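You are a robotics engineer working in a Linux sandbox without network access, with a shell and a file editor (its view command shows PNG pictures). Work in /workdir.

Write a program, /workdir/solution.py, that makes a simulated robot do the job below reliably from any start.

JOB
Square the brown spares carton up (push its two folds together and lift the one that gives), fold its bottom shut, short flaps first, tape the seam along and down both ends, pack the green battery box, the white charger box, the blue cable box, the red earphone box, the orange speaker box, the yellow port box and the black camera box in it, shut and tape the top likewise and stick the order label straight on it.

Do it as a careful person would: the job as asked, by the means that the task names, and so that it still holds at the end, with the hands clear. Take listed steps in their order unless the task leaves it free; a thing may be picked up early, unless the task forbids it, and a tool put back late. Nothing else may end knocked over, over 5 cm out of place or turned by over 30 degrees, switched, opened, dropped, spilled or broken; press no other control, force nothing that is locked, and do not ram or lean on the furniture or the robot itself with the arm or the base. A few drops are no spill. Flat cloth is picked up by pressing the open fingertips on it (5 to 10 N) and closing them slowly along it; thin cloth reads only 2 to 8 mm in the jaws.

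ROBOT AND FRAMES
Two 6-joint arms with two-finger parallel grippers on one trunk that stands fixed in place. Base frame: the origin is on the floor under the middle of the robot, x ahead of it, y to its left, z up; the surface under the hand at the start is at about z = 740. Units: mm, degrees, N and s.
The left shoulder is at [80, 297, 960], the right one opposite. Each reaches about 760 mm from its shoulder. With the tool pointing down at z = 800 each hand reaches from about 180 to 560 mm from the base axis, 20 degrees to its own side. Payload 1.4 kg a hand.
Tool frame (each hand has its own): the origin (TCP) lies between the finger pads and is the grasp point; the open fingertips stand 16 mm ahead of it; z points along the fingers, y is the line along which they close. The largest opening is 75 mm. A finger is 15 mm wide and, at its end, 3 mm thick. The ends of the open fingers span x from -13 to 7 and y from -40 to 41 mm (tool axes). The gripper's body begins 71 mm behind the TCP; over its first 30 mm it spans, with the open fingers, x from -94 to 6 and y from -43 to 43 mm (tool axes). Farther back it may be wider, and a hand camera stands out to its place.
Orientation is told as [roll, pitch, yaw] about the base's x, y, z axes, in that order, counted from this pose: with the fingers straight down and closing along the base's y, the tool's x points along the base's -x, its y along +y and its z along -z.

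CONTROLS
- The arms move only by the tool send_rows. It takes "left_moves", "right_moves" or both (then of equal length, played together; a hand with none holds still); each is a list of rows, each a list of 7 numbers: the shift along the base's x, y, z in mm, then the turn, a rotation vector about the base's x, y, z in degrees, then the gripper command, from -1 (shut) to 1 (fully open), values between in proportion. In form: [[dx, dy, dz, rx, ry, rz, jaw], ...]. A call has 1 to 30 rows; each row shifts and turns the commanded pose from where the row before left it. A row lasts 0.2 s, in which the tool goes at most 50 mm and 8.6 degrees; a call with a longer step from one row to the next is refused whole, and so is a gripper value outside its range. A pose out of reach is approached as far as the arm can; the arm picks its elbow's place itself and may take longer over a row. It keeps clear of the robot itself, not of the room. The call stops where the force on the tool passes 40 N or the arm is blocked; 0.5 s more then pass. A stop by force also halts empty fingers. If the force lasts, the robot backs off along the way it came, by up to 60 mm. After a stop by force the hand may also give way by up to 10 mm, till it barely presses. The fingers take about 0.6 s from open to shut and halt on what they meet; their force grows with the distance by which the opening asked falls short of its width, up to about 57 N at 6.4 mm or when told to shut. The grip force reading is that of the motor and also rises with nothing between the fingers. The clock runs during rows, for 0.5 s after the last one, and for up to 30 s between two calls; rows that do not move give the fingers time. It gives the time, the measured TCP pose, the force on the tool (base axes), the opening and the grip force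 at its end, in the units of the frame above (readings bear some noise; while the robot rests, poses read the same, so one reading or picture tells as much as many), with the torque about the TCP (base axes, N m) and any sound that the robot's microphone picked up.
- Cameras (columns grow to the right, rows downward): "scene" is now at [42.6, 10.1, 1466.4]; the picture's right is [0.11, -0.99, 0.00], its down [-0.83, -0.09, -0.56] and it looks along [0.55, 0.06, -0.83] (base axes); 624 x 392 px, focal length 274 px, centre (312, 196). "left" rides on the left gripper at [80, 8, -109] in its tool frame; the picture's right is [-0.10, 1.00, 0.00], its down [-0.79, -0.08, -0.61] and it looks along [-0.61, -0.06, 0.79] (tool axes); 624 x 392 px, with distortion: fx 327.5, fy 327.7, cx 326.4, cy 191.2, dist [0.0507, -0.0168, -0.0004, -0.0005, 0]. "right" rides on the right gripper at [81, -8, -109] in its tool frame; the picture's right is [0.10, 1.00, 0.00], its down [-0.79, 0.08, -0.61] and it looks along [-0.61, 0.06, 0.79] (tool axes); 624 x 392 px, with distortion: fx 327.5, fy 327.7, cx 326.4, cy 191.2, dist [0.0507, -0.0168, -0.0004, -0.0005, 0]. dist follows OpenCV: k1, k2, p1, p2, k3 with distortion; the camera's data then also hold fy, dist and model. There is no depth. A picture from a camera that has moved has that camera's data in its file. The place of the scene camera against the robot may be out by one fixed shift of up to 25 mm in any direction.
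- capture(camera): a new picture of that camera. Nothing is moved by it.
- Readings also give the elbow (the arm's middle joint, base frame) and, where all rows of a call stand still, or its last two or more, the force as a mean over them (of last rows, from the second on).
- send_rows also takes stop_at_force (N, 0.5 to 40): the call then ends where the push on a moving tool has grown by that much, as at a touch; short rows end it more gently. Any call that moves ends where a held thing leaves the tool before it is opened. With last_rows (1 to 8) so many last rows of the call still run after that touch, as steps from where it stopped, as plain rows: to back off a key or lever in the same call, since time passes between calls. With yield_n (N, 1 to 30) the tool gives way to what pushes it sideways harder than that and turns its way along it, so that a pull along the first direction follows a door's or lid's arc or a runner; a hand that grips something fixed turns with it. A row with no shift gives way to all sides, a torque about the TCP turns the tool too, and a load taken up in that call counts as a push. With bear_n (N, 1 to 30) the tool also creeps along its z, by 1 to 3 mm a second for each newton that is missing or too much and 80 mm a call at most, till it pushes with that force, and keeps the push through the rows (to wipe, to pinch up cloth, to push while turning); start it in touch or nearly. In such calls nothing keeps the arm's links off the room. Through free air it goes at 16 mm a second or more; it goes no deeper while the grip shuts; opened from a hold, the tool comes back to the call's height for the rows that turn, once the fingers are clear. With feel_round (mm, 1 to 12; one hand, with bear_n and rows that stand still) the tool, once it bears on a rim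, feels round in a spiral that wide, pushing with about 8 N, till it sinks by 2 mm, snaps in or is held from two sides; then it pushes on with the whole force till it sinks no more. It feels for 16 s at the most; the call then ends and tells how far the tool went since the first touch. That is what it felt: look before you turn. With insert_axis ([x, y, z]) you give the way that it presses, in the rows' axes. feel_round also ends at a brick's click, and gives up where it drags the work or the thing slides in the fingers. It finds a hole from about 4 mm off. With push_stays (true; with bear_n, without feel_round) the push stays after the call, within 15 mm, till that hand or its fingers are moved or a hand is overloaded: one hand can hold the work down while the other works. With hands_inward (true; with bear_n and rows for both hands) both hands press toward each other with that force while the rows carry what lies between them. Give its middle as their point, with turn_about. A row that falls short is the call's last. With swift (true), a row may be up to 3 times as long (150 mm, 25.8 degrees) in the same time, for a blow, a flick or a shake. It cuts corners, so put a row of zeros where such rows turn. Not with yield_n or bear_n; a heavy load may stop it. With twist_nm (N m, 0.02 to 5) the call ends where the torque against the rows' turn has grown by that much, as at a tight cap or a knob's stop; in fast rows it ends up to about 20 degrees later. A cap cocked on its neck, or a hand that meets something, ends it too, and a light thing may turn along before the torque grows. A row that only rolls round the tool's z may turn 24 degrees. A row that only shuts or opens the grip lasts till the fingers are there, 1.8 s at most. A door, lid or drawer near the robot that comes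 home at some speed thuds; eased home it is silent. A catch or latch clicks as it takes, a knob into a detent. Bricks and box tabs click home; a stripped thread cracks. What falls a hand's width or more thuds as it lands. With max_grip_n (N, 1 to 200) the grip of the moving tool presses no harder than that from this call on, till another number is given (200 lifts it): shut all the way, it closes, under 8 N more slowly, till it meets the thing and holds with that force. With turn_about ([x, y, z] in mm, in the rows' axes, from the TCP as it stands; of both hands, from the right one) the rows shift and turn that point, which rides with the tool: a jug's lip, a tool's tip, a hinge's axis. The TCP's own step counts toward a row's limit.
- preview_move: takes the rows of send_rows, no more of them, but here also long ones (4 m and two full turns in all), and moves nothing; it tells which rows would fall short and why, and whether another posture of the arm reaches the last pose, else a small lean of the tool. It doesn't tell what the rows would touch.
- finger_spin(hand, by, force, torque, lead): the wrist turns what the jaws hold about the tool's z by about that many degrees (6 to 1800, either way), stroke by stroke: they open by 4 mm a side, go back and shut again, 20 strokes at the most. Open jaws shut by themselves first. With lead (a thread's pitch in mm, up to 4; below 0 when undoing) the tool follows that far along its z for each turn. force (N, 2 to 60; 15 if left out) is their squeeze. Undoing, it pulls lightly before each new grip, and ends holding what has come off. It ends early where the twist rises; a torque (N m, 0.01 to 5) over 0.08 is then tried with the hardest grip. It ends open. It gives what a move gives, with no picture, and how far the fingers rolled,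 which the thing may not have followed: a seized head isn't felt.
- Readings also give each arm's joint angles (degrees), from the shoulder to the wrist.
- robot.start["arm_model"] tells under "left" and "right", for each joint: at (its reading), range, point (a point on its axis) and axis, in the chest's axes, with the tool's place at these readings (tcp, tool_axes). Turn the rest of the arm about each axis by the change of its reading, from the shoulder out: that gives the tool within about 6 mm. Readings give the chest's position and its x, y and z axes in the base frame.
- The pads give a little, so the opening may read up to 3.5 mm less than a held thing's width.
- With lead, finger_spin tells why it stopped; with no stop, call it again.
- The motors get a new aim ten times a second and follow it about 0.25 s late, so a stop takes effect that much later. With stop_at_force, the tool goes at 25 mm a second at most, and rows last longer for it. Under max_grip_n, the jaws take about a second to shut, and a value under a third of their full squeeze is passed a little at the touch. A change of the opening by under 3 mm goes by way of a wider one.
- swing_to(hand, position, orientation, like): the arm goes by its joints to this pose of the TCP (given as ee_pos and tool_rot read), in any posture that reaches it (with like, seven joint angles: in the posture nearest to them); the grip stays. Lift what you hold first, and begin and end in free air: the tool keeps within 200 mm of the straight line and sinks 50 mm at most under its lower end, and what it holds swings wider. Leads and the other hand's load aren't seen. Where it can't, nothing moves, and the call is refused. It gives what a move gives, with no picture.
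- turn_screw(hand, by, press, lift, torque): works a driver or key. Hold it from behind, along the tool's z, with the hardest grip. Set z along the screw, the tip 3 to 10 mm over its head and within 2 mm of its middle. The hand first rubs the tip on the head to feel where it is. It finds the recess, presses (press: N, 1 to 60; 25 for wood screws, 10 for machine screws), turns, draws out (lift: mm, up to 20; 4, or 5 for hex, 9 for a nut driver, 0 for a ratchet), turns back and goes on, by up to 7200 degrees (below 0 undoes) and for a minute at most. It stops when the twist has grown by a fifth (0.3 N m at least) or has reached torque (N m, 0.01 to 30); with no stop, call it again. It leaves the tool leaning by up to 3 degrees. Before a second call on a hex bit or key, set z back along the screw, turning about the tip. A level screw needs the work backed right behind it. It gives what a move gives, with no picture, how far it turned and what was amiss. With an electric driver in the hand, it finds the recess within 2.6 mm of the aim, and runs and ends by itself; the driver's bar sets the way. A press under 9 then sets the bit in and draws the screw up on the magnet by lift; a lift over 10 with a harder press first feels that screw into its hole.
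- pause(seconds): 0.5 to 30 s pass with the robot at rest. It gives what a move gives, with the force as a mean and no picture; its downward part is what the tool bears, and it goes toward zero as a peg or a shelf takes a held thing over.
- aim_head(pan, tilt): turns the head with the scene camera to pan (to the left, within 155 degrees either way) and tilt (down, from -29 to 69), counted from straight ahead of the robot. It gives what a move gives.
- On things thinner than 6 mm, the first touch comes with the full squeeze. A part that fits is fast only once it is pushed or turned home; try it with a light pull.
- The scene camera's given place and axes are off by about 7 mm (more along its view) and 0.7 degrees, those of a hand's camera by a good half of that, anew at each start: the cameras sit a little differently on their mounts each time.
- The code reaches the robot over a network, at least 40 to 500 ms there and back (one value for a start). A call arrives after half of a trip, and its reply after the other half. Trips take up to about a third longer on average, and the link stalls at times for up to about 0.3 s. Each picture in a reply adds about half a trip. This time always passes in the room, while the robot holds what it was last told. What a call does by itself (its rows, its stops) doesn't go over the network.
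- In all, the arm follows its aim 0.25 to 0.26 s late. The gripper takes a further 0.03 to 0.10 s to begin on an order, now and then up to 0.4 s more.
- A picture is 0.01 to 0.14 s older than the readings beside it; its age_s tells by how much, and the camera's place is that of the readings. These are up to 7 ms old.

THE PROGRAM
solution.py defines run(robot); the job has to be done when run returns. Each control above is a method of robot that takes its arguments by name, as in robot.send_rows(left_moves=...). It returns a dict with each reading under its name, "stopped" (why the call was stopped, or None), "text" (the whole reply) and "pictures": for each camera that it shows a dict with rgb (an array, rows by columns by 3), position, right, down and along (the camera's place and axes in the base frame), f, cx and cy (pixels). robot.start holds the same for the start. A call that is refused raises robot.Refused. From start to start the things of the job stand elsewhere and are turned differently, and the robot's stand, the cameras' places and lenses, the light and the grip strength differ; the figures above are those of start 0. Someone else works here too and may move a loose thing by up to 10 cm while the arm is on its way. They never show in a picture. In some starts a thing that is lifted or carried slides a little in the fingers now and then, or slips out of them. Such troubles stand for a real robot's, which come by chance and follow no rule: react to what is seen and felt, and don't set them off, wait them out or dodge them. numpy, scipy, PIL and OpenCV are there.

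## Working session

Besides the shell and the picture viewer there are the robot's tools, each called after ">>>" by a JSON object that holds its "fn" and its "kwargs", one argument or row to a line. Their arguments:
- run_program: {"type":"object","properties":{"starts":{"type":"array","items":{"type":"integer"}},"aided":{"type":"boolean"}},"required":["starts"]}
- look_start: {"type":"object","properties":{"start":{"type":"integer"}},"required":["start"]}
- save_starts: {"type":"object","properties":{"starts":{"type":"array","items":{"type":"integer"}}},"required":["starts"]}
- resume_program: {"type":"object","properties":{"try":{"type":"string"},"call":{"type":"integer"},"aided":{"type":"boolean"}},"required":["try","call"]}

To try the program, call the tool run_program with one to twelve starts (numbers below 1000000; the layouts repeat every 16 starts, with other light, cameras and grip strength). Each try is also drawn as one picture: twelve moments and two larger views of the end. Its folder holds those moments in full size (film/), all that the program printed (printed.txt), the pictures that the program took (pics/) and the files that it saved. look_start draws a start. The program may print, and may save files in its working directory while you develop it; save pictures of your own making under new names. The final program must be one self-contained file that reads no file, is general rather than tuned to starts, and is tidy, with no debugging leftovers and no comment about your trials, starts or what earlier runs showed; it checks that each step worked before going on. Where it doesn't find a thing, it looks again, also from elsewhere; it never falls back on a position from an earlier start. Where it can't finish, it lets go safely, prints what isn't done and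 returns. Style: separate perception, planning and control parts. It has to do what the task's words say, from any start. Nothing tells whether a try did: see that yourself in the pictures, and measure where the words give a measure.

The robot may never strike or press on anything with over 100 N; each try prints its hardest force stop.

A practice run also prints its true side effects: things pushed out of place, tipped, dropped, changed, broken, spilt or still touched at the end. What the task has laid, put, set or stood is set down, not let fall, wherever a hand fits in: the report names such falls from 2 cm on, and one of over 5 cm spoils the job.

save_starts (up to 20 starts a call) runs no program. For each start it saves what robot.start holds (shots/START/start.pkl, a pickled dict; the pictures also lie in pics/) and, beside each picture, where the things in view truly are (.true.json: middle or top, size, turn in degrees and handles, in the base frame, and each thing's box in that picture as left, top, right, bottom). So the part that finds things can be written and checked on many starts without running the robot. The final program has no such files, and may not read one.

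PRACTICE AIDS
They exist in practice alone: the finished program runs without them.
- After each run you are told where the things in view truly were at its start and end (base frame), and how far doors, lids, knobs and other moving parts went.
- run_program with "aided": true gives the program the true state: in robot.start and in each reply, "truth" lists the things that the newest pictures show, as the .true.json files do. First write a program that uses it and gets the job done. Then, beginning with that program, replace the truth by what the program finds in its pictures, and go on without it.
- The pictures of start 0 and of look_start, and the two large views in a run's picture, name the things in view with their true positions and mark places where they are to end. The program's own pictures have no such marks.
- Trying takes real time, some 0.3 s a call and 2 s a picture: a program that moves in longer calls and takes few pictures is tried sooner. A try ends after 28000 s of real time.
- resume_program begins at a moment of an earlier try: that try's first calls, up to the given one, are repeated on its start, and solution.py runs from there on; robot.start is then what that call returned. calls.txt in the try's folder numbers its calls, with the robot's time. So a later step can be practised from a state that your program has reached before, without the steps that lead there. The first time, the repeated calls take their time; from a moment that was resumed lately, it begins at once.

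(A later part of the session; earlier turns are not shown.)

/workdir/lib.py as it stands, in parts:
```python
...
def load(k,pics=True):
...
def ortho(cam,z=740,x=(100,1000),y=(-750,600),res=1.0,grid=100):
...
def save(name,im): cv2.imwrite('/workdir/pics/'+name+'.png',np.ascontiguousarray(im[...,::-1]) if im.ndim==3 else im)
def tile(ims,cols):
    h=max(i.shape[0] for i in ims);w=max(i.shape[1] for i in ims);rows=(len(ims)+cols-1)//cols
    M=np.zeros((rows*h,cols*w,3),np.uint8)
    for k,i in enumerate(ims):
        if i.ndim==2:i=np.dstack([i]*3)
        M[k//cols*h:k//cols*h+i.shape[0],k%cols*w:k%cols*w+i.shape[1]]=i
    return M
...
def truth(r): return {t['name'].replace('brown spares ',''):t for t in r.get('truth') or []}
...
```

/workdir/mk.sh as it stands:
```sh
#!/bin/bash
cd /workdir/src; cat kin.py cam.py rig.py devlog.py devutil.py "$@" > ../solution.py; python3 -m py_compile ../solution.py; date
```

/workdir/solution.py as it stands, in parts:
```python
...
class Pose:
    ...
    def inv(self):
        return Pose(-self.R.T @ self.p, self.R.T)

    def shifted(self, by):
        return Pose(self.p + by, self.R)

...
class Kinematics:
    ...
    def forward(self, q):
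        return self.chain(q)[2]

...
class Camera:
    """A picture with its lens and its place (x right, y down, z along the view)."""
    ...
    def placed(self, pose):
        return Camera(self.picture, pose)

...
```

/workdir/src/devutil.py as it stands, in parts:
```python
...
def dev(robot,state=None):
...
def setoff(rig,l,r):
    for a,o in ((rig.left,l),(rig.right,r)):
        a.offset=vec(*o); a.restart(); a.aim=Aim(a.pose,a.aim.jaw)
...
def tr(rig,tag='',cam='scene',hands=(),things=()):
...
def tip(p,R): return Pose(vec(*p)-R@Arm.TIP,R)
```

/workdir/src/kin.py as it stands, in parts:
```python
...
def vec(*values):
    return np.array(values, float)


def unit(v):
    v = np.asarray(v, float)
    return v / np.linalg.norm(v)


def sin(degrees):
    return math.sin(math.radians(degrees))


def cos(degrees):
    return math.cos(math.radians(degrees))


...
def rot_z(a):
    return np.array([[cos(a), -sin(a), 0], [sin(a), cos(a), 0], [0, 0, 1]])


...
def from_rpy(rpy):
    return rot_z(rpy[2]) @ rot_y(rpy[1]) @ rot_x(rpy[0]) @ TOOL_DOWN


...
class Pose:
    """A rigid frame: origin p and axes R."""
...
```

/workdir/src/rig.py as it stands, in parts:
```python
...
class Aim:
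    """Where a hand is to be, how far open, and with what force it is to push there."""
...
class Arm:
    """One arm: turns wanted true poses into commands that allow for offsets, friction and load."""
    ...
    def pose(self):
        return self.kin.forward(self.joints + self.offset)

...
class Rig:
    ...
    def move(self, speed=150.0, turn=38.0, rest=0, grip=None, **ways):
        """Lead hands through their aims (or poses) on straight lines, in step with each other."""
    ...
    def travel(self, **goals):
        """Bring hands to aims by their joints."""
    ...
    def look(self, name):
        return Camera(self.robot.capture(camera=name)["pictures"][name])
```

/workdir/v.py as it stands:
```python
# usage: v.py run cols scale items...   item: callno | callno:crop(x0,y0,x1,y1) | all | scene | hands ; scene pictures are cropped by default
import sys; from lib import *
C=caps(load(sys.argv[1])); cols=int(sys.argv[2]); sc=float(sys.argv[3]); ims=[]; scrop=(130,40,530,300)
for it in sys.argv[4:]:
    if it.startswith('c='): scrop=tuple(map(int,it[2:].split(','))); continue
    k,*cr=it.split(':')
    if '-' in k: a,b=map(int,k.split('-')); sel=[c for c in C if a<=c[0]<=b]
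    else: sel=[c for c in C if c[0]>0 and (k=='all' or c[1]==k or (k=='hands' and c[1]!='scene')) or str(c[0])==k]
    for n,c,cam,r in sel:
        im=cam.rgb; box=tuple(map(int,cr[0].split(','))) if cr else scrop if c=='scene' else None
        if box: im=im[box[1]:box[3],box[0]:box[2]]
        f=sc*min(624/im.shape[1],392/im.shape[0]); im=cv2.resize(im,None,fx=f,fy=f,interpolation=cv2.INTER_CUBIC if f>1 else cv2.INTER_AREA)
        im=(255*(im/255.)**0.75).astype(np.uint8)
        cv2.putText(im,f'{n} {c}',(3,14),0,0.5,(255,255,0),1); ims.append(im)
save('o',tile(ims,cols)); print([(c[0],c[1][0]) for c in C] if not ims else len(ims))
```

>>> {"fn": "run_program", "kwargs": {
  "starts": [8],
  "aided": true
}}

```text
start 8: the program ran to its end; ended at 42 s after 29 calls; force stops 0; side effects: pk carton is still touched; pk carton right is still touched; pk carton left is still touched; picture: runs/008_start8/film.png
truly, at the start (base frame, mm): brown spares carton middle [387.0, 98.0, 742.0], turned -89.0 degrees; green battery box middle [584.0, 106.0, 749.0], turned -150.0 degrees; brown spares carton inside top [342.0, 97.0, 828.0], turned -89.0 degrees; white charger box middle [265.0, 300.0, 757.0], turned -74.0 degrees; blue cable box middle [436.0, 268.0, 752.0], turned -98.0 degrees; red earphone box middle [364.0, 380.0, 754.0], turned -163.0 degrees; orange speaker box middle [585.0, 222.0, 753.0], turned 178.0 degrees; yellow port box middle [310.0, -267.0, 750.0], turned -60.0 degrees; black camera box middle [575.0, 364.0, 751.0], turned 25.0 degrees; order label middle [651.0, -319.0, 815.0], turned -134.0 degrees; brown spares carton back bottom flap middle [295.0, -73.0, 752.0], turned to 0.0 degrees (shut 90.0, open 0.0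); brown spares carton front bottom flap middle [293.0, 96.0, 742.0], turned to 0.0 degrees (shut 90.0, open 0.0); brown spares carton back wall middle [389.0, -72.0, 752.0], turned to 178.0 degrees (shut 90.0, open 0.0); brown spares carton left bottom flap middle [296.0, 132.0, 749.0], turned to 0.0 degrees (shut 90.0, open 0.0); brown spares carton left wall middle [386.0, 133.0, 749.0], turned to 2.0 degrees (shut 90.0, open 0.0); brown spares carton back top flap middle [482.0, -71.0, 752.0], turned to 0.0 degrees (shut 90.0, open 0.0)
truly, at the end (base frame, mm): brown spares carton middle [388.0, 91.0, 746.0], turned -87.0 degrees; green battery box middle [584.0, 106.0, 749.0], turned -150.0 degrees; brown spares carton inside top [343.0, 92.0, 833.0], turned -87.0 degrees; white charger box middle [265.0, 300.0, 757.0], turned -74.0 degrees; blue cable box middle [357.0, 317.0, 752.0], turned -107.0 degrees; red earphone box middle [364.0, 380.0, 754.0], turned -163.0 degrees; orange speaker box middle [585.0, 222.0, 753.0], turned 178.0 degrees; yellow port box middle [310.0, -267.0, 750.0], turned -60.0 degrees; black camera box middle [575.0, 364.0, 751.0], turned 25.0 degrees; order label middle [651.0, -319.0, 815.0], turned -134.0 degrees; brown spares carton left wall middle [386.0, 127.0, 758.0], turned to 6.2 degrees (shut 90.0, open 0.0); brown spares carton right wall middle [398.0, -113.0, 763.0], turned to 6.2 degrees (shut 90.0, open 0.0); red tape gun middle [399.0, -308.0, 769.0], turned 5.0 degrees; brown spares carton left bottom flap middle [297.0, 123.0, 758.0], turned to 0.0 degrees (shut 90.0, open 0.0); brown spares carton right bottom flap middle [308.0, -117.0, 763.0], turned to -0.0 degrees (shut 90.0, open 0.0); brown spares carton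 back wall middle [396.0, -77.0, 774.0], turned to 173.8 degrees (shut 90.0, open 0.0)
truly, parts that move: brown spares carton back bottom flap turns from 90 (shut) to 0 (open) degrees: 0 at the start, 0 to 0 on the way, 0 at the end; brown spares carton front bottom flap turns from 90 (shut) to 0 (open) degrees: 0 at the start, 0 to 0.1 on the way, 0.1 at the end; brown spares carton back wall turns from 90 (shut) to 0 (open) degrees: 178 at the start, 168.6 to 178 on the way, 173.8 at the end; brown spares carton left bottom flap turns from 90 (shut) to 0 (open) degrees: 0 at the start, 0 to 0 on the way, 0 at the end; brown spares carton left wall turns from 90 (shut) to 0 (open) degrees: 2 at the start, 2 to 11.4 on the way, 6.2 at the end; brown spares carton back top flap turns from 90 (shut) to 0 (open) degrees: 0 at the start, 0 to 0 on the way, 0 at the end; brown spares carton left top flap turns from 90 (shut) to 0 (open) degrees: 0 at the start, 0 to 0 on the way, 0 at the end; brown spares carton right bottom flap turns from 90 (shut) to 0 (open) degrees: -0 at the start, -0 to -0 on the way, -0 at the end
[ 0.6 -1.1  0.8] F[  1.5 -19.9   2.9] w0.1
16 24 14 22 0 25 gap 400.6 L err[ -3.6 -12.1   3.9] [-4.4  0.6 -0.3] F[-0.1 25.  -1. ] w0.0 R err[3.7 5.  3.8] [ 0.1 -1.   0.1] F[  1.2 -20.5   4.8] w0.1
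17 24 10 17 0 25 gap 399.4 L err[ -3.3 -12.    3.7] [-4.5  1.  -0.6] F[-2.4 25.4 -1.6] w0.0 R err[4.8 5.6 5.3] [ 3.2 -1.1  0.9] F[ -0.1 -25.9  -1.5] w0.1
18 24 17 20 0 25 gap 400.9 L err[ -5.7 -10.3   2.7] [-1.6  1.1 -0.4] F[ 0.1 19.1  4.6] w0.0 R err[5.2 7.4 5.6] [ 1.  -1.2  0.5] F[  0.4 -19.5   3.8] w0.1
#19 28s f24 ([387.0, 93.0, 742.0], -88.0, 0) lbf=0 rbf=0 ltf=0 bw=169 lw=10 | L err[ -5.7 -10.3   2.7] [-1.6  1.1 -0.4] F[ 0.1 19.1  4.6] w0.0 R err[5.2 7.4 5.6] [ 1.  -1.2  0.5] F[  0.4 -19.5   3.8] w0.1
   #20 !! stopped in row 4 (right hand): the arm was blocked (hand on something outside); the commanded pose is now the measured one
20 33 17 20 0 25 gap 410.9 L err[0. 0. 0.] [0. 0. 0.] F[0.5 1.8 3. ] w0.0 R err[0. 0. 0.] [0. 0. 0.] F[-0.3 -1.9 -0.3] w0.1
   #21 !! stopped in row 8 (left hand): the arm was blocked (hand on something outside); the commanded pose is now the measured one
21 33 25 12 0 25 gap 412.0 L err[0. 0. 0.] [0. 0. 0.] F[0.4 4.  1.9] w0.0 R err[0. 0. 0.] [0. 0. 0.] F[ 0.8 -2.1 -0.4] w0.1
   #22 !! stopped in row 8 (right hand): the arm was blocked (hand on something outside); the commanded pose is now the measured one
22 33 20 17 0 25 gap 411.0 L err[0. 0. 0.] [0. 0. 0.] F[0.  2.5 0.9] w0.0 R err[0. 0. 0.] [0. 0. 0.] F[-1.  -2.2 -0.5] w0.1
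   #23 !! stopped in row 10 (right hand): the arm was blocked (hand on something outside); the commanded pose is now the measured one
23 33 14 22 0 25 gap 410.2 L err[0. 0. 0.] [0. 0. 0.] F[ 0.3  3.4 -0.9] w0.0 R err[0. 0. 0.] [0. 0. 0.] F[-0.7 -2.6 -0.6] w0.1
24 33 10 17 0 25 gap 393.7 L err[ -3.5 -15.7   3.9] [-5.8  1.1 -0.4] F[-2.5 35.1 -1.3] w0.0 R err[7.3 7.5 7.9] [ 3.5 -1.1  1.3] F[ -4.7 -38.4   3. ] w0.1
   #25 !! stopped in row 3 (right hand): the arm was blocked (hand on something outside); the commanded pose is now the measured one
25 33 17 20 0 25 gap 409.6 L err[0. 0. 0.] [0. 0. 0.] F[0.7 4.2 2.5] w0.0 R err[0. 0. 0.] [0. 0. 0.] F[-0.6 -2.4  0.5] w0.1
#26 41s f33 ([388.0, 91.0, 746.0], -87.0, 2) bbf=0 lbf=0 ltf=0 bw=173 lw=6 | L err[0. 0. 0.] [0. 0. 0.] F[0.7 4.2 2.5] w0.0 R err[0. 0. 0.] [0. 0. 0.] F[-0.6 -2.4  0.5] w0.1
#27 41s end ([388.0, 91.0, 746.0], -87.0, 2) bbf=0 lbf=0 ltf=0 bw=173 lw=6 | L err[0. 0. 0.] [0. 0. 0.] F[0.7 4.2 2.5] w0.0 R err[0. 0. 0.] [0. 0. 0.] F[-0.6 -2.4  0.5] w0.1
```

```bash
cd /workdir; head -14 runs/008*/printed.txt | cut -c1-170; cat > src/e6.py <<'EOF'
def run(robot):
    robot,rig=dev(robot)
    setoff(rig,[-0.4,0,0,0.8,0.5,0],[0.7,-0.8,0.6,-1,1.9,-1])
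    c=robot.truth['carton']; C=Pose([*c['centre'][:2],740],rot_z(c['yaw']+90))
    RL=lambda r:C.R@from_rpy([-r,-10,0]); RR=lambda r:C.R@from_rpy([r,-10,0])
    X=-5
    rig.travel(left=Aim(tip(C([X,135,60]),RL(17)),0),right=Aim(tip(C([X,-300,80]),RR(17)),0))
    rig.move(left=tip(C([X,132,10]),RL(17)),right=tip(C([X,-300,15]),RR(17)),speed=80)
    rig.move(left=tip(C([X,132,0]),RL(17)),right=tip(C([X,-300,1]),RR(17)),speed=30)
    def aims(f,a,rl=20,rr=17):
        Cc=vec(X,-120-170*cos(a),3.5+170*sin(a)); d=unit(vec(X,120,3.5)-Cc)
        return Aim(tip(C([X,124,0]),RL(rl)),push=-d*f*[1,1,0]+[0,0,-1]),Aim(tip(C(Cc+[0,-5,-8]),RR(rr)),push=d*f)
    def sq(*A,**k):
        l,r=zip(*[aims(*a) for a in A]); rig.move(left=l,right=r,speed=40,turn=15,**k)
        print(A[-1],'gap %.1f'%np.linalg.norm(rig.left.pose(Arm.TIP)-rig.right.pose(Arm.TIP)),end=' '); tr(rig)
    sq((3,2),(3,2),(6,2),(6,2),rest=2)
    sq((10,6),(12,12),rest=2)
    for f in (16,20,24): sq((f,12),rest=4)
    sq((22,16),(18,22))
    sq((12,30),(9,40))
    sq((6,50),(5,60,10,15))
    sq((4,70,5,12),(3,80,0,10),(3,90,0,5))
    rig.look('right')
    rig.move(left=tip(C([X,130,0]),RL(35)))
    R=C.R@from_rpy([25,-10,0])
    for top in (90,110,130):
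        P=lambda a:tip(C(vec(0,-124-155*cos(a),155*sin(a))),R)
        rig.move(right=[P(a) for a in range(90,top+1,10)],speed=80,rest=3);tr(rig,'top%d'%top)
        rig.move(right=[P(a) for a in range(top,29,-10)],speed=100,rest=3);tr(rig,'back')
        robot.pause(seconds=5);tr(rig,'later')
        rig.move(right=[P(a) for a in range(30,91,10)],speed=100)
EOF
bash mk.sh e6.py
```

```text
4 3 17 17 0 1 gap 416.0 L err[-1.6  5.7  1.8] [0.3 0.4 1. ] F[-0.1  9.3  9.5] w0.0 R err[-1.   7.5  1.5] [1.7 0.  0.2] F[-0.5 -1.6  3.5] w0.1
5 6 17 17 0 1 gap 411.1 L err[-1.   4.8  2.2] [0.1 0.4 1. ] F[-1.4 11.4  9.8] w0.0 R err[-0.6 11.2  2.6] [2.7 0.  0.2] F[-1.3 -4.8  1.7] w0.1
6 15 17 20 0 25 gap 406.5 L err[-1.4  2.7  2.6] [-0.2  0.4  0.7] F[-1.1 18.1  8.1] w0.0 R err[ 1.2 14.4  4.5] [ 2.8 -0.5  0.9] F[-1.  -8.9 -2.2] w0.1
7 15 25 12 0 25 gap 407.1 L err[-1.5  3.5  3.2] [1.2 0.1 0.2] F[-3.3 14.7  7.2] w0.0 R err[ 3.4 14.5  4.5] [ 4.3 -0.3  0.6] F[ -0.8 -14.2  -3.7] w0.1
8 15 20 17 0 25 gap 406.7 L err[-3.8 -9.3  3.3] [-3.2  0.5 -0.4] F[ 3.4 14.9 -2.2] w0.0 R err[1.9 1.9 0.9] [ 0.2 -0.4  0.2] F[  2.4 -11.8   1.8] w0.1
9 15 14 22 0 25 gap 406.4 L err[-3.2 -9.7  3.1] [-3.4  0.3 -0.5] F[-0.2 15.8 -1.5] w0.0 R err[1.  1.7 1.7] [ 0.  -0.5  0.2] F[ -0.1 -11.4   2.3] w0.1
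10 15 10 17 0 25 gap 405.8 L err[-2.8 -8.5  3.1] [-3.1  0.7 -0.7] F[-1.5 15.1 -3.6] w0.0 R err[1.7 3.1 0.2] [ 1.9 -0.4  0.1] F[  0.1 -15.9  -3.7] w0.1
11 15 17 20 0 25 gap 407.0 L err[-3.7 -5.4  2.5] [-0.5  0.7 -0.5] F[ 0.7 12.2  3.4] w0.0 R err[2.1 6.1 2.1] [ 0.8 -0.6  0.4] F[  0.8 -10.6   2.5] w0.1
#12 19s f15 ([386.0, 96.0, 748.0], -89.0, 3) Fbf=0 lbf=0 ltf=0 bw=178 lw=2 | L err[-3.7 -5.4  2.5] [-0.5  0.7 -0.5] F[ 0.7 12.2  3.4] w0.0 R err[2.1 6.1 2.1] [ 0.8 -0.6  
13 24 17 20 0 25 gap 402.6 L err[-4.  -7.3  2.9] [-1.1  0.6 -0.7] F[ 1.8 19.   5.3] w0.0 R err[2.4 8.3 2.7] [ 1.4 -0.7  0.7] F[  0.5 -18.5   2.1] w0.1
14 24 25 12 0 25 gap 400.6 L err[-4.1 -5.6  3.2] [-0.4  0.8 -0.1] F[-2.3 20.3  6.6] w0.0 R err[ 4.7 11.7  7.5] [ 4.9 -0.9  1.2] F[ -2.1 -24.2  -0.9] w0.1
15 24 20 17 0 25 gap 400.8 L err[ -4.3 -10.9   3.7] [-4.   0.8 -0.5] F[ 4.9 24.5 -3.1] w0.0 R err[3.3 6.2 4.9] [ 0.6 -1.1  0.8] F[  1.5 -19.9   2.9] w0.1
16 24 14 22 0 25 gap 400.6 L err[ -3.6 -12.1   3.9] [-4.4  0.6 -0.3] F[-0.1 25.  -1. ] w0.0 R err[3.7 5.  3.8] [ 0.1 -1.   0.1] F[  1.2 -20.5   4.8] w0.1
17 24 10 17 0 25 gap 399.4 L err[ -3.3 -12.    3.7] [-4.5  1.  -0.6] F[-2.4 25.4 -1.6] w0.0 R err[4.8 5.6 5.3] [ 3.2 -1.1  0.9] F[ -0.1 -25.9  -1.5] w0.1
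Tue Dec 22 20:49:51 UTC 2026
```

>>> {"fn": "run_program", "kwargs": {
  "starts": [8],
  "aided": true
}}

```text
start 8: the program ran to its end; ended at 80 s after 44 calls; force stops 0; side effects: pk carton right is still touched; picture: runs/009_start8/film.png
truly, at the start (base frame, mm): brown spares carton middle [387.0, 98.0, 742.0], turned -89.0 degrees; green battery box middle [584.0, 106.0, 749.0], turned -150.0 degrees; brown spares carton inside top [342.0, 97.0, 828.0], turned -89.0 degrees; white charger box middle [265.0, 300.0, 757.0], turned -74.0 degrees; blue cable box middle [436.0, 268.0, 752.0], turned -98.0 degrees; red earphone box middle [364.0, 380.0, 754.0], turned -163.0 degrees; orange speaker box middle [585.0, 222.0, 753.0], turned 178.0 degrees; yellow port box middle [310.0, -267.0, 750.0], turned -60.0 degrees; black camera box middle [575.0, 364.0, 751.0], turned 25.0 degrees; order label middle [651.0, -319.0, 815.0], turned -134.0 degrees; brown spares carton back bottom flap middle [295.0, -73.0, 752.0], turned to 0.0 degrees (shut 90.0, open 0.0); brown spares carton front bottom flap middle [293.0, 96.0, 742.0], turned to 0.0 degrees (shut 90.0, open 0.0); brown spares carton back wall middle [389.0, -72.0, 752.0], turned to 178.0 degrees (shut 90.0, open 0.0); brown spares carton left bottom flap middle [296.0, 132.0, 749.0], turned to 0.0 degrees (shut 90.0, open 0.0); brown spares carton left wall middle [386.0, 133.0, 749.0], turned to 2.0 degrees (shut 90.0, open 0.0); brown spares carton back top flap middle [482.0, -71.0, 752.0], turned to 0.0 degrees (shut 90.0, open 0.0)
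truly, at the end (base frame, mm): brown spares carton middle [370.0, 99.0, 742.0], turned -97.0 degrees; green battery box middle [584.0, 106.0, 749.0], turned -150.0 degrees; brown spares carton inside top [326.0, 105.0, 828.0], turned -97.0 degrees; white charger box middle [265.0, 300.0, 757.0], turned -74.0 degrees; blue cable box middle [439.0, 274.0, 752.0], turned -98.0 degrees; red earphone box middle [364.0, 380.0, 754.0], turned -163.0 degrees; orange speaker box middle [585.0, 222.0, 753.0], turned 178.0 degrees; yellow port box middle [310.0, -267.0, 750.0], turned -60.0 degrees; black camera box middle [575.0, 364.0, 751.0], turned 25.0 degrees; brown spares carton left wall middle [385.0, 222.0, 829.0], turned to 90.9 degrees (shut 90.0, open 0.0); brown spares carton right wall middle [356.0, -20.0, 829.0], turned to 90.9 degrees (shut 90.0, open 0.0); brown spares carton right top flap middle [445.0, -31.0, 829.0], turned to -0.0 degrees (shut 90.0, open 0.0); brown spares carton left bottom flap middle [296.0, 232.0, 829.0], turned to 0.0 degrees (shut 90.0, open 0.0); brown spares carton left top flap middle [474.0, 210.0, 829.0], turned to 1.3 degrees (shut 90.0, open 0.0); brown spares carton back wall middle [371.0, 102.0, 915.0], turned to 89.1 degrees (shut 90.0, open 0.0); brown spares carton right bottom flap middle [267.0, -10.0, 829.0], turned to -0.0 degrees (shut 90.0, open 0.0)
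truly, parts that move: brown spares carton back bottom flap turns from 90 (shut) to 0 (open) degrees: 0 at the start, 0 to 0 on the way, 0 at the end; brown spares carton front bottom flap turns from 90 (shut) to 0 (open) degrees: 0 at the start, 0 to 0 on the way, 0 at the end; brown spares carton back wall turns from 90 (shut) to 0 (open) degrees: 178 at the start, 78.6 to 178 on the way, 89.1 at the end; brown spares carton left bottom flap turns from 90 (shut) to 0 (open) degrees: 0 at the start, 0 to 0 on the way, 0 at the end; brown spares carton left wall turns from 90 (shut) to 0 (open) degrees: 2 at the start, 2 to 135 on the way, 90.9 at the end; brown spares carton back top flap turns from 90 (shut) to 0 (open) degrees: 0 at the start, 0 to 0 on the way, 0 at the end; brown spares carton left top flap turns from 90 (shut) to 0 (open) degrees: 0 at the start, 0 to 3 on the way, 1.3 at the end; brown spares carton right bottom flap turns from 90 (shut) to 0 (open) degrees: -0 at the start, -0 to -0 on the way, -0 at the end
], -89.0, 0) bbf=0 lbf=0 rbf=0 ltf=0 bw=140 lw=39 | L err[-0.8 -3.8  2.3] [-0.8  0.   0.1] F[-0.3  7.3  6.8] w0.0 R err[1.  1.2 2.9] [ 1.  -0.3 -0.2] F[-1.5 -9.9  1.4] w0.1
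(5, 60, 10, 15) gap 353.5 #19 23s  ([388.0, 94.0, 742.0], -89.0, 0) lbf=0 rbf=0 ltf=0 rtf=0 bw=116 lw=64 | L err[-0.2 -3.   2.5] [-1.5  0.  -0.1] F[-1.   4.9 -1.4] w0.0 R err[1.2 6.9 2.5] [ 1.6 -0.7  0.2] F[-5.2 -6.7  1. ] w0.1
(3, 90, 0, 5) gap 344.5 #21 26s  ([387.0, 92.0, 742.0], -89.0, 0) bbf=0 lbf=0 rbf=0 ltf=3 bw=103 lw=76 | L err[-3.9 14.5  7.4] [2.3 1.6 1.1] F[-6.  12.7 11. ] w0.0 R err[  0.1 -41.9  -4.7] [-8.4  0.8 -0.3] F[ -4.  -14.8  -1.1] w0.1
#25 31s top90 ([390.0, 108.0, 743.0], -88.0, 0) lbf=0 rbf=0 ltf=1 rtf=0 lw=82 rw=82 | L err[-1.7  6.2  2.6] [1.  0.6 0.4] F[-4.6  0.5  5.5] w0.0 R err[-1.  -8.  -5.8] [-1.9  0.4 -0.5] F[5.  1.6 0.1] w0.1
#27 35s back ([389.0, 108.0, 742.0], -89.0, 0) lbf=0 rbf=0 ltf=1 bw=149 lw=30 rw=30 | L err[-1.4  4.5  2.2] [0.1 0.6 0.4] F[-4.2  0.5  3.6] w0.0 R err[-2.  -1.1 -1.4] [-0.2  0.4  0.3] F[-0.2  0.1  2.7] w0.1
#29 35s later ([389.0, 108.0, 742.0], -89.0, 0) lbf=0 rbf=0 ltf=1 bw=150 lw=30 rw=30 | L err[-1.4  4.5  2.2] [0.1 0.6 0.4] F[-4.2  0.5  3.6] w0.0 R err[-2.  -1.1 -1.4] [-0.2  0.4  0.3] F[-0.2  0.1  2.7] w0.1
#32 47s top110 ([392.0, 107.0, 743.0], -88.0, 1) lbf=0 rbf=0 ltf=2 rtf=0 lw=101 rw=101 | L err[-0.1  7.   2.5] [-0.2  0.9  1.5] F[-3.4  3.3  3.3] w0.0 R err[  2.  -17.   -0.2] [-3.  -0.  -1.1] F[-6.1 -9.5  0.6] w0.1
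#34 52s back ([389.0, 110.0, 742.0], -90.0, 0) lbf=0 rbf=0 ltf=1 bw=143 lw=36 rw=36 | L err[0.6 6.8 2.6] [-0.2  0.5  1.1] F[-3.3  1.9  3.8] w0.0 R err[-0.1  0.  -0.4] [-0.  -0.2  0.1] F[-0.2  1.4  2.3] w0.1
#36 52s later ([389.0, 110.0, 742.0], -90.0, 0) lbf=0 rbf=0 ltf=1 bw=143 lw=36 rw=36 | L err[0.6 6.8 2.6] [-0.2  0.5  1.1] F[-3.3  1.9  3.8] w0.0 R err[-0.1  0.  -0.4] [-0.  -0.2  0.1] F[-0.2  1.4  2.3] w0.1
#39 65s top130 ([371.0, 75.0, 755.0], -96.0, 6) lbf=0 rbf=0 ltf=2 rtf=0 lw=135 rw=135 | L err[ 3.8 10.5  2.4] [-0.2  0.4  2.5] F[-2.1  5.4  1.3] w0.0 R err[ -3.7 -34.   -2.2] [-6.3  1.5 -1.5] F[ -7.6 -15.3   4.5] w0.1
#41 71s back ([371.0, 99.0, 742.0], -97.0, 0) lbf=0 ltf=1 rtf=0 lw=77 rw=77 | L err[3.9 4.6 2.8] [-0.3 -0.3  0.5] F[-2.   1.   2.6] w0.0 R err[-1.2  1.1  0.3] [-0.  -0.1  0.3] F[-0.5  1.3  1.4] w0.1
#43 71s later ([371.0, 99.0, 742.0], -97.0, 0) lbf=0 ltf=1 rtf=0 lw=77 rw=77 | L err[3.9 4.6 2.8] [-0.3 -0.3  0.5] F[-2.   1.   2.6] w0.0 R err[-1.2  1.1  0.3] [-0.  -0.1  0.3] F[-0.5  1.3  1.4] w0.1
```

```bash
cd /workdir; head -10 runs/009*/printed.txt
```

```text
(6, 2) gap 411.1 #5 8s  ([387.0, 97.0, 742.0], -89.0, 0) bbf=0 lbf=0 ltf=0 bw=178 lw=2 | L err[-1.3 -3.5  2. ] [-0.5  0.1  0. ] F[0.1 6.5 5.9] w0.0 R err[-0.4  3.8  1.6] [ 1.2 -0.   0.1] F[ 0.3 -7.2  5. ] w0.1
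(12, 12) gap 407.3 #7 10s  ([387.0, 97.0, 749.0], -89.0, 3) bbf=0 lbf=0 ltf=0 bw=178 lw=2 | L err[-1.5 -5.   2.4] [-0.8  0.2 -0. ] F[ 0.7 11.5  6.6] w0.0 R err[ 0.1  3.4 -1.7] [ 1.6  0.2 -0.2] F[ -0.7 -13.3  -3. ] w0.1
(16, 12) gap 405.8 #9 12s  ([387.0, 97.0, 749.0], -89.0, 3) bbf=0 lbf=0 ltf=0 bw=178 lw=2 | L err[-1.2 -5.5  2.6] [-1.   0.1 -0.1] F[ 2.5 14.6  6.5] w0.0 R err[-0.3  4.2 -1. ] [ 1.6  0.4 -0.1] F[ -0.3 -16.4  -2.8] w0.1
(20, 12) gap 403.5 #11 14s  ([387.0, 97.0, 749.0], -89.0, 4) bbf=0 lbf=0 ltf=0 bw=178 lw=2 | L err[-1.4 -6.7  2.8] [-1.2  0.1 -0.1] F[-1.5 18.6  5.9] w0.0 R err[-0.7  5.3 -0.2] [1.8 0.5 0.1] F[ -0.6 -21.   -2.6] w0.1
(24, 12) gap 399.9 #13 16s  ([387.0, 97.0, 742.0], -89.0, 0) lbf=0 rbf=0 ltf=0 bw=169 lw=10 | L err[-1.6 -7.8  3. ] [-1.4  0.1 -0.3] F[-0.6 21.6  5.7] w0.0 R err[-0.8  7.8  0.9] [2.1 0.5 0.2] F[ -0.4 -23.1  -1.3] w0.1
(18, 22) gap 398.8 #15 18s  ([387.0, 97.0, 742.0], -89.0, 0) lbf=0 rbf=0 ltf=0 bw=158 lw=21 | L err[-1.2 -6.1  2.8] [-1.2  0.1 -0.1] F[ 0.3 15.5  6.2] w0.0 R err[-0.3  5.   0.7] [2.  0.2 0.2] F[ -1.3 -17.6   0.2] w0.1
(9, 40) gap 388.4 #17 20s  ([387.0, 96.0, 742.0], -89.0, 0) bbf=0 lbf=0 rbf=0 ltf=0 bw=140 lw=39 | L err[-0.8 -3.8  2.3] [-0.8  0.   0.1] F[-0.3  7.3  6.8] w0.0 R err[1.  1.2 2.9] [ 1.  -0.3 -0.2] F[-1.5 -9.9  1.4] w0.1
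(5, 60, 10, 15) gap 353.5 #19 23s  ([388.0, 94.0, 742.0], -89.0, 0) lbf=0 rbf=0 ltf=0 rtf=0 bw=116 lw=64 | L err[-0.2 -3.   2.5] [-1.5  0.  -0.1] F[-1.   4.9 -1.4] w0.0 R err[1.2 6.9 2.5] [ 1.6 -0.7  0.2] F[-5.2 -6.7  1. ] w0.1
(3, 90, 0, 5) gap 344.5 #21 26s  ([387.0, 92.0, 742.0], -89.0, 0) bbf=0 lbf=0 rbf=0 ltf=3 bw=103 lw=76 | L err[-3.9 14.5  7.4] [2.3 1.6 1.1] F[-6.  12.7 11. ] w0.0 R err[  0.1 -41.9  -4.7] [-8.4  0.8 -0.3] F[ -4.  -14.8  -1.1] w0.1
#25 31s top90 ([390.0, 108.0, 743.0], -88.0, 0) lbf=0 rbf=0 ltf=1 rtf=0 lw=82 rw=82 | L err[-1.7  6.2  2.6] [1.  0.6 0.4] F[-4.6  0.5  5.5] w0.0 R err[-1.  -8.  -5.8] [-1.9  0.4 -0.5] F[5.  1.6 0.1] w0.1
```

```bash
cd /workdir
timeout 100 python3 - <<'EOF'
from lib import *
L=load(4);k=Kinematics('right');ims=[]
G=Pose([499,-358,0],rot_z(5))
for n,fn,kw,r in L:
    if 'right_ee_pos' in r:last=r
    if n in (34,36,38,44) and 'right' in r.get('pictures',{}):
        cam=Camera(r['pictures']['right']);q=np.delete(last['right_joint angles'],2);m=k.forward(q).inv()@cam.pose
        cam=cam.placed(G.inv()@k.forward(q+[-0.34,-0.55,0.87,-0.22,0.7,3.5])@m.shifted([.5,1.5,-8]))
        cam.rgb=(255*(cam.rgb/255.)**.6).astype(np.uint8);print(cam.pose.p)
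        ims.append(ortho(cam,793,x=(-180,260),y=(-90,90),res=.45,grid=20))
save('o',tile(ims,4))
EOF
```

```text
[-132.2   10.9  991.8]
[ -17.1    4.  1002.4]
[  82.5   -3.6 1006.4]
[ 80.3   5.9 970.6]
```

View /workdir/pics/o.png

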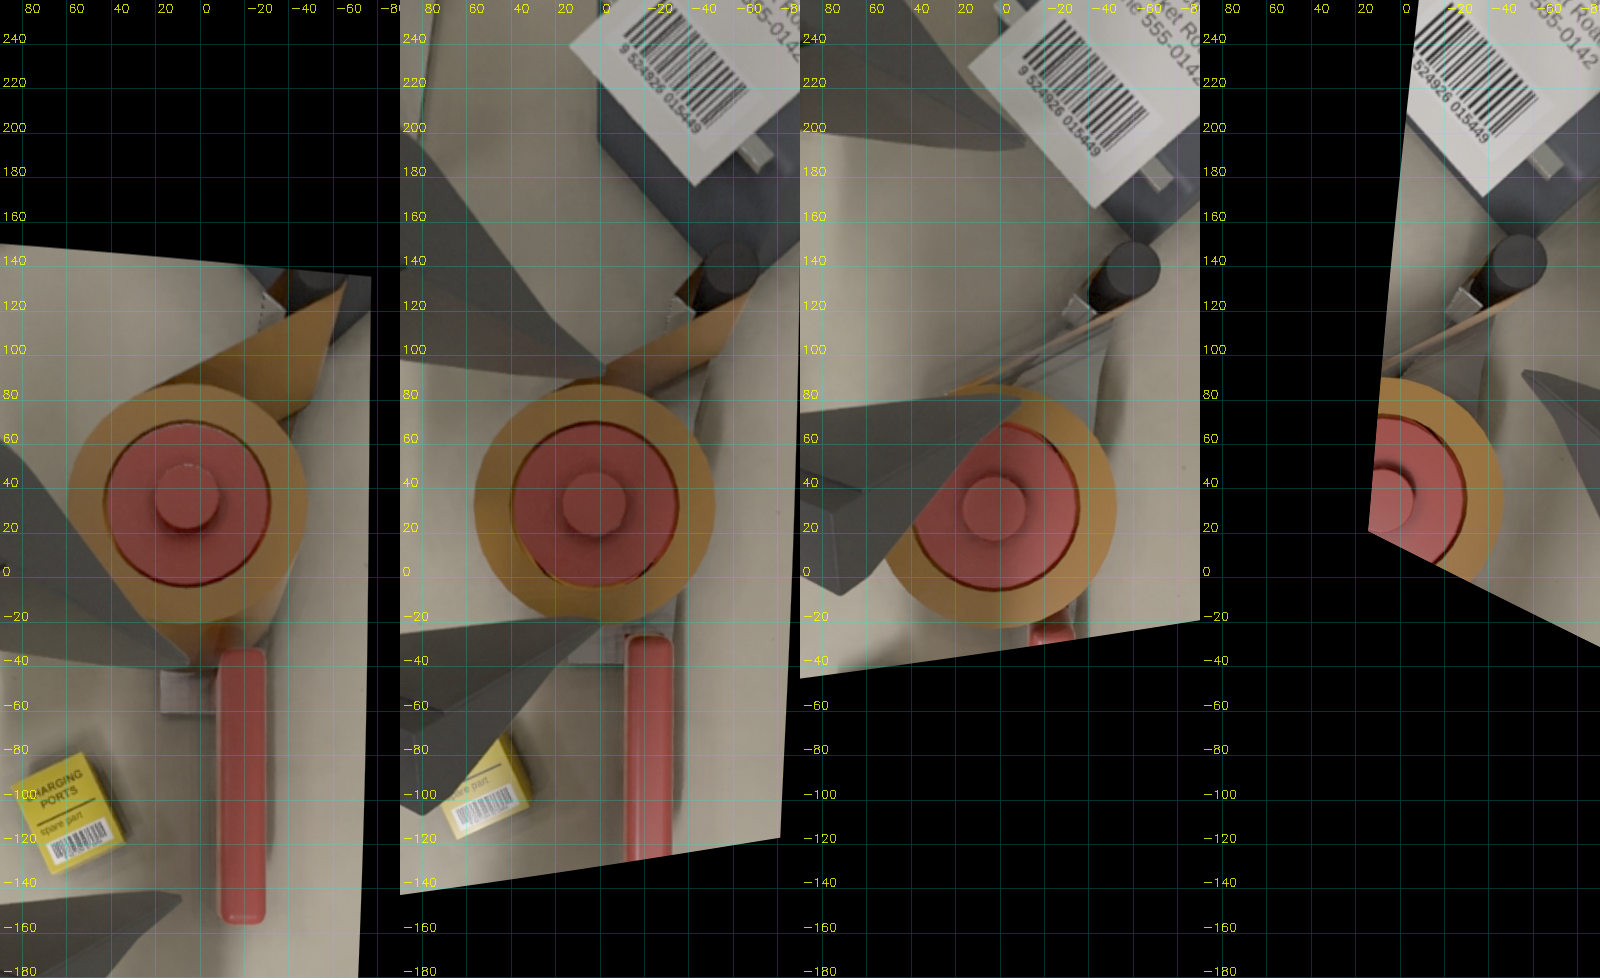

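```bash
cd /workdir; ls; wc -l src/*.py; nproc; free -g
```

```text
__pycache__
a1.py
a2.py
a3.py
fitkin.py
lib.py
mk.sh
mont.py
pics
runs
shots
solution.py
src
start0
v.py
   26 src/base0.py
   35 src/cam.py
   37 src/devlog.py
   25 src/devutil.py
   26 src/e1.py
   50 src/e2.py
   45 src/e3.py
   20 src/e4.py
   22 src/e5.py
   31 src/e6.py
  146 src/kin.py
  139 src/rig.py
  602 total
2
               total        used        free      shared  buff/cache   available
Mem:               3           0           3           0           0           3
Swap:              0           0           0
```

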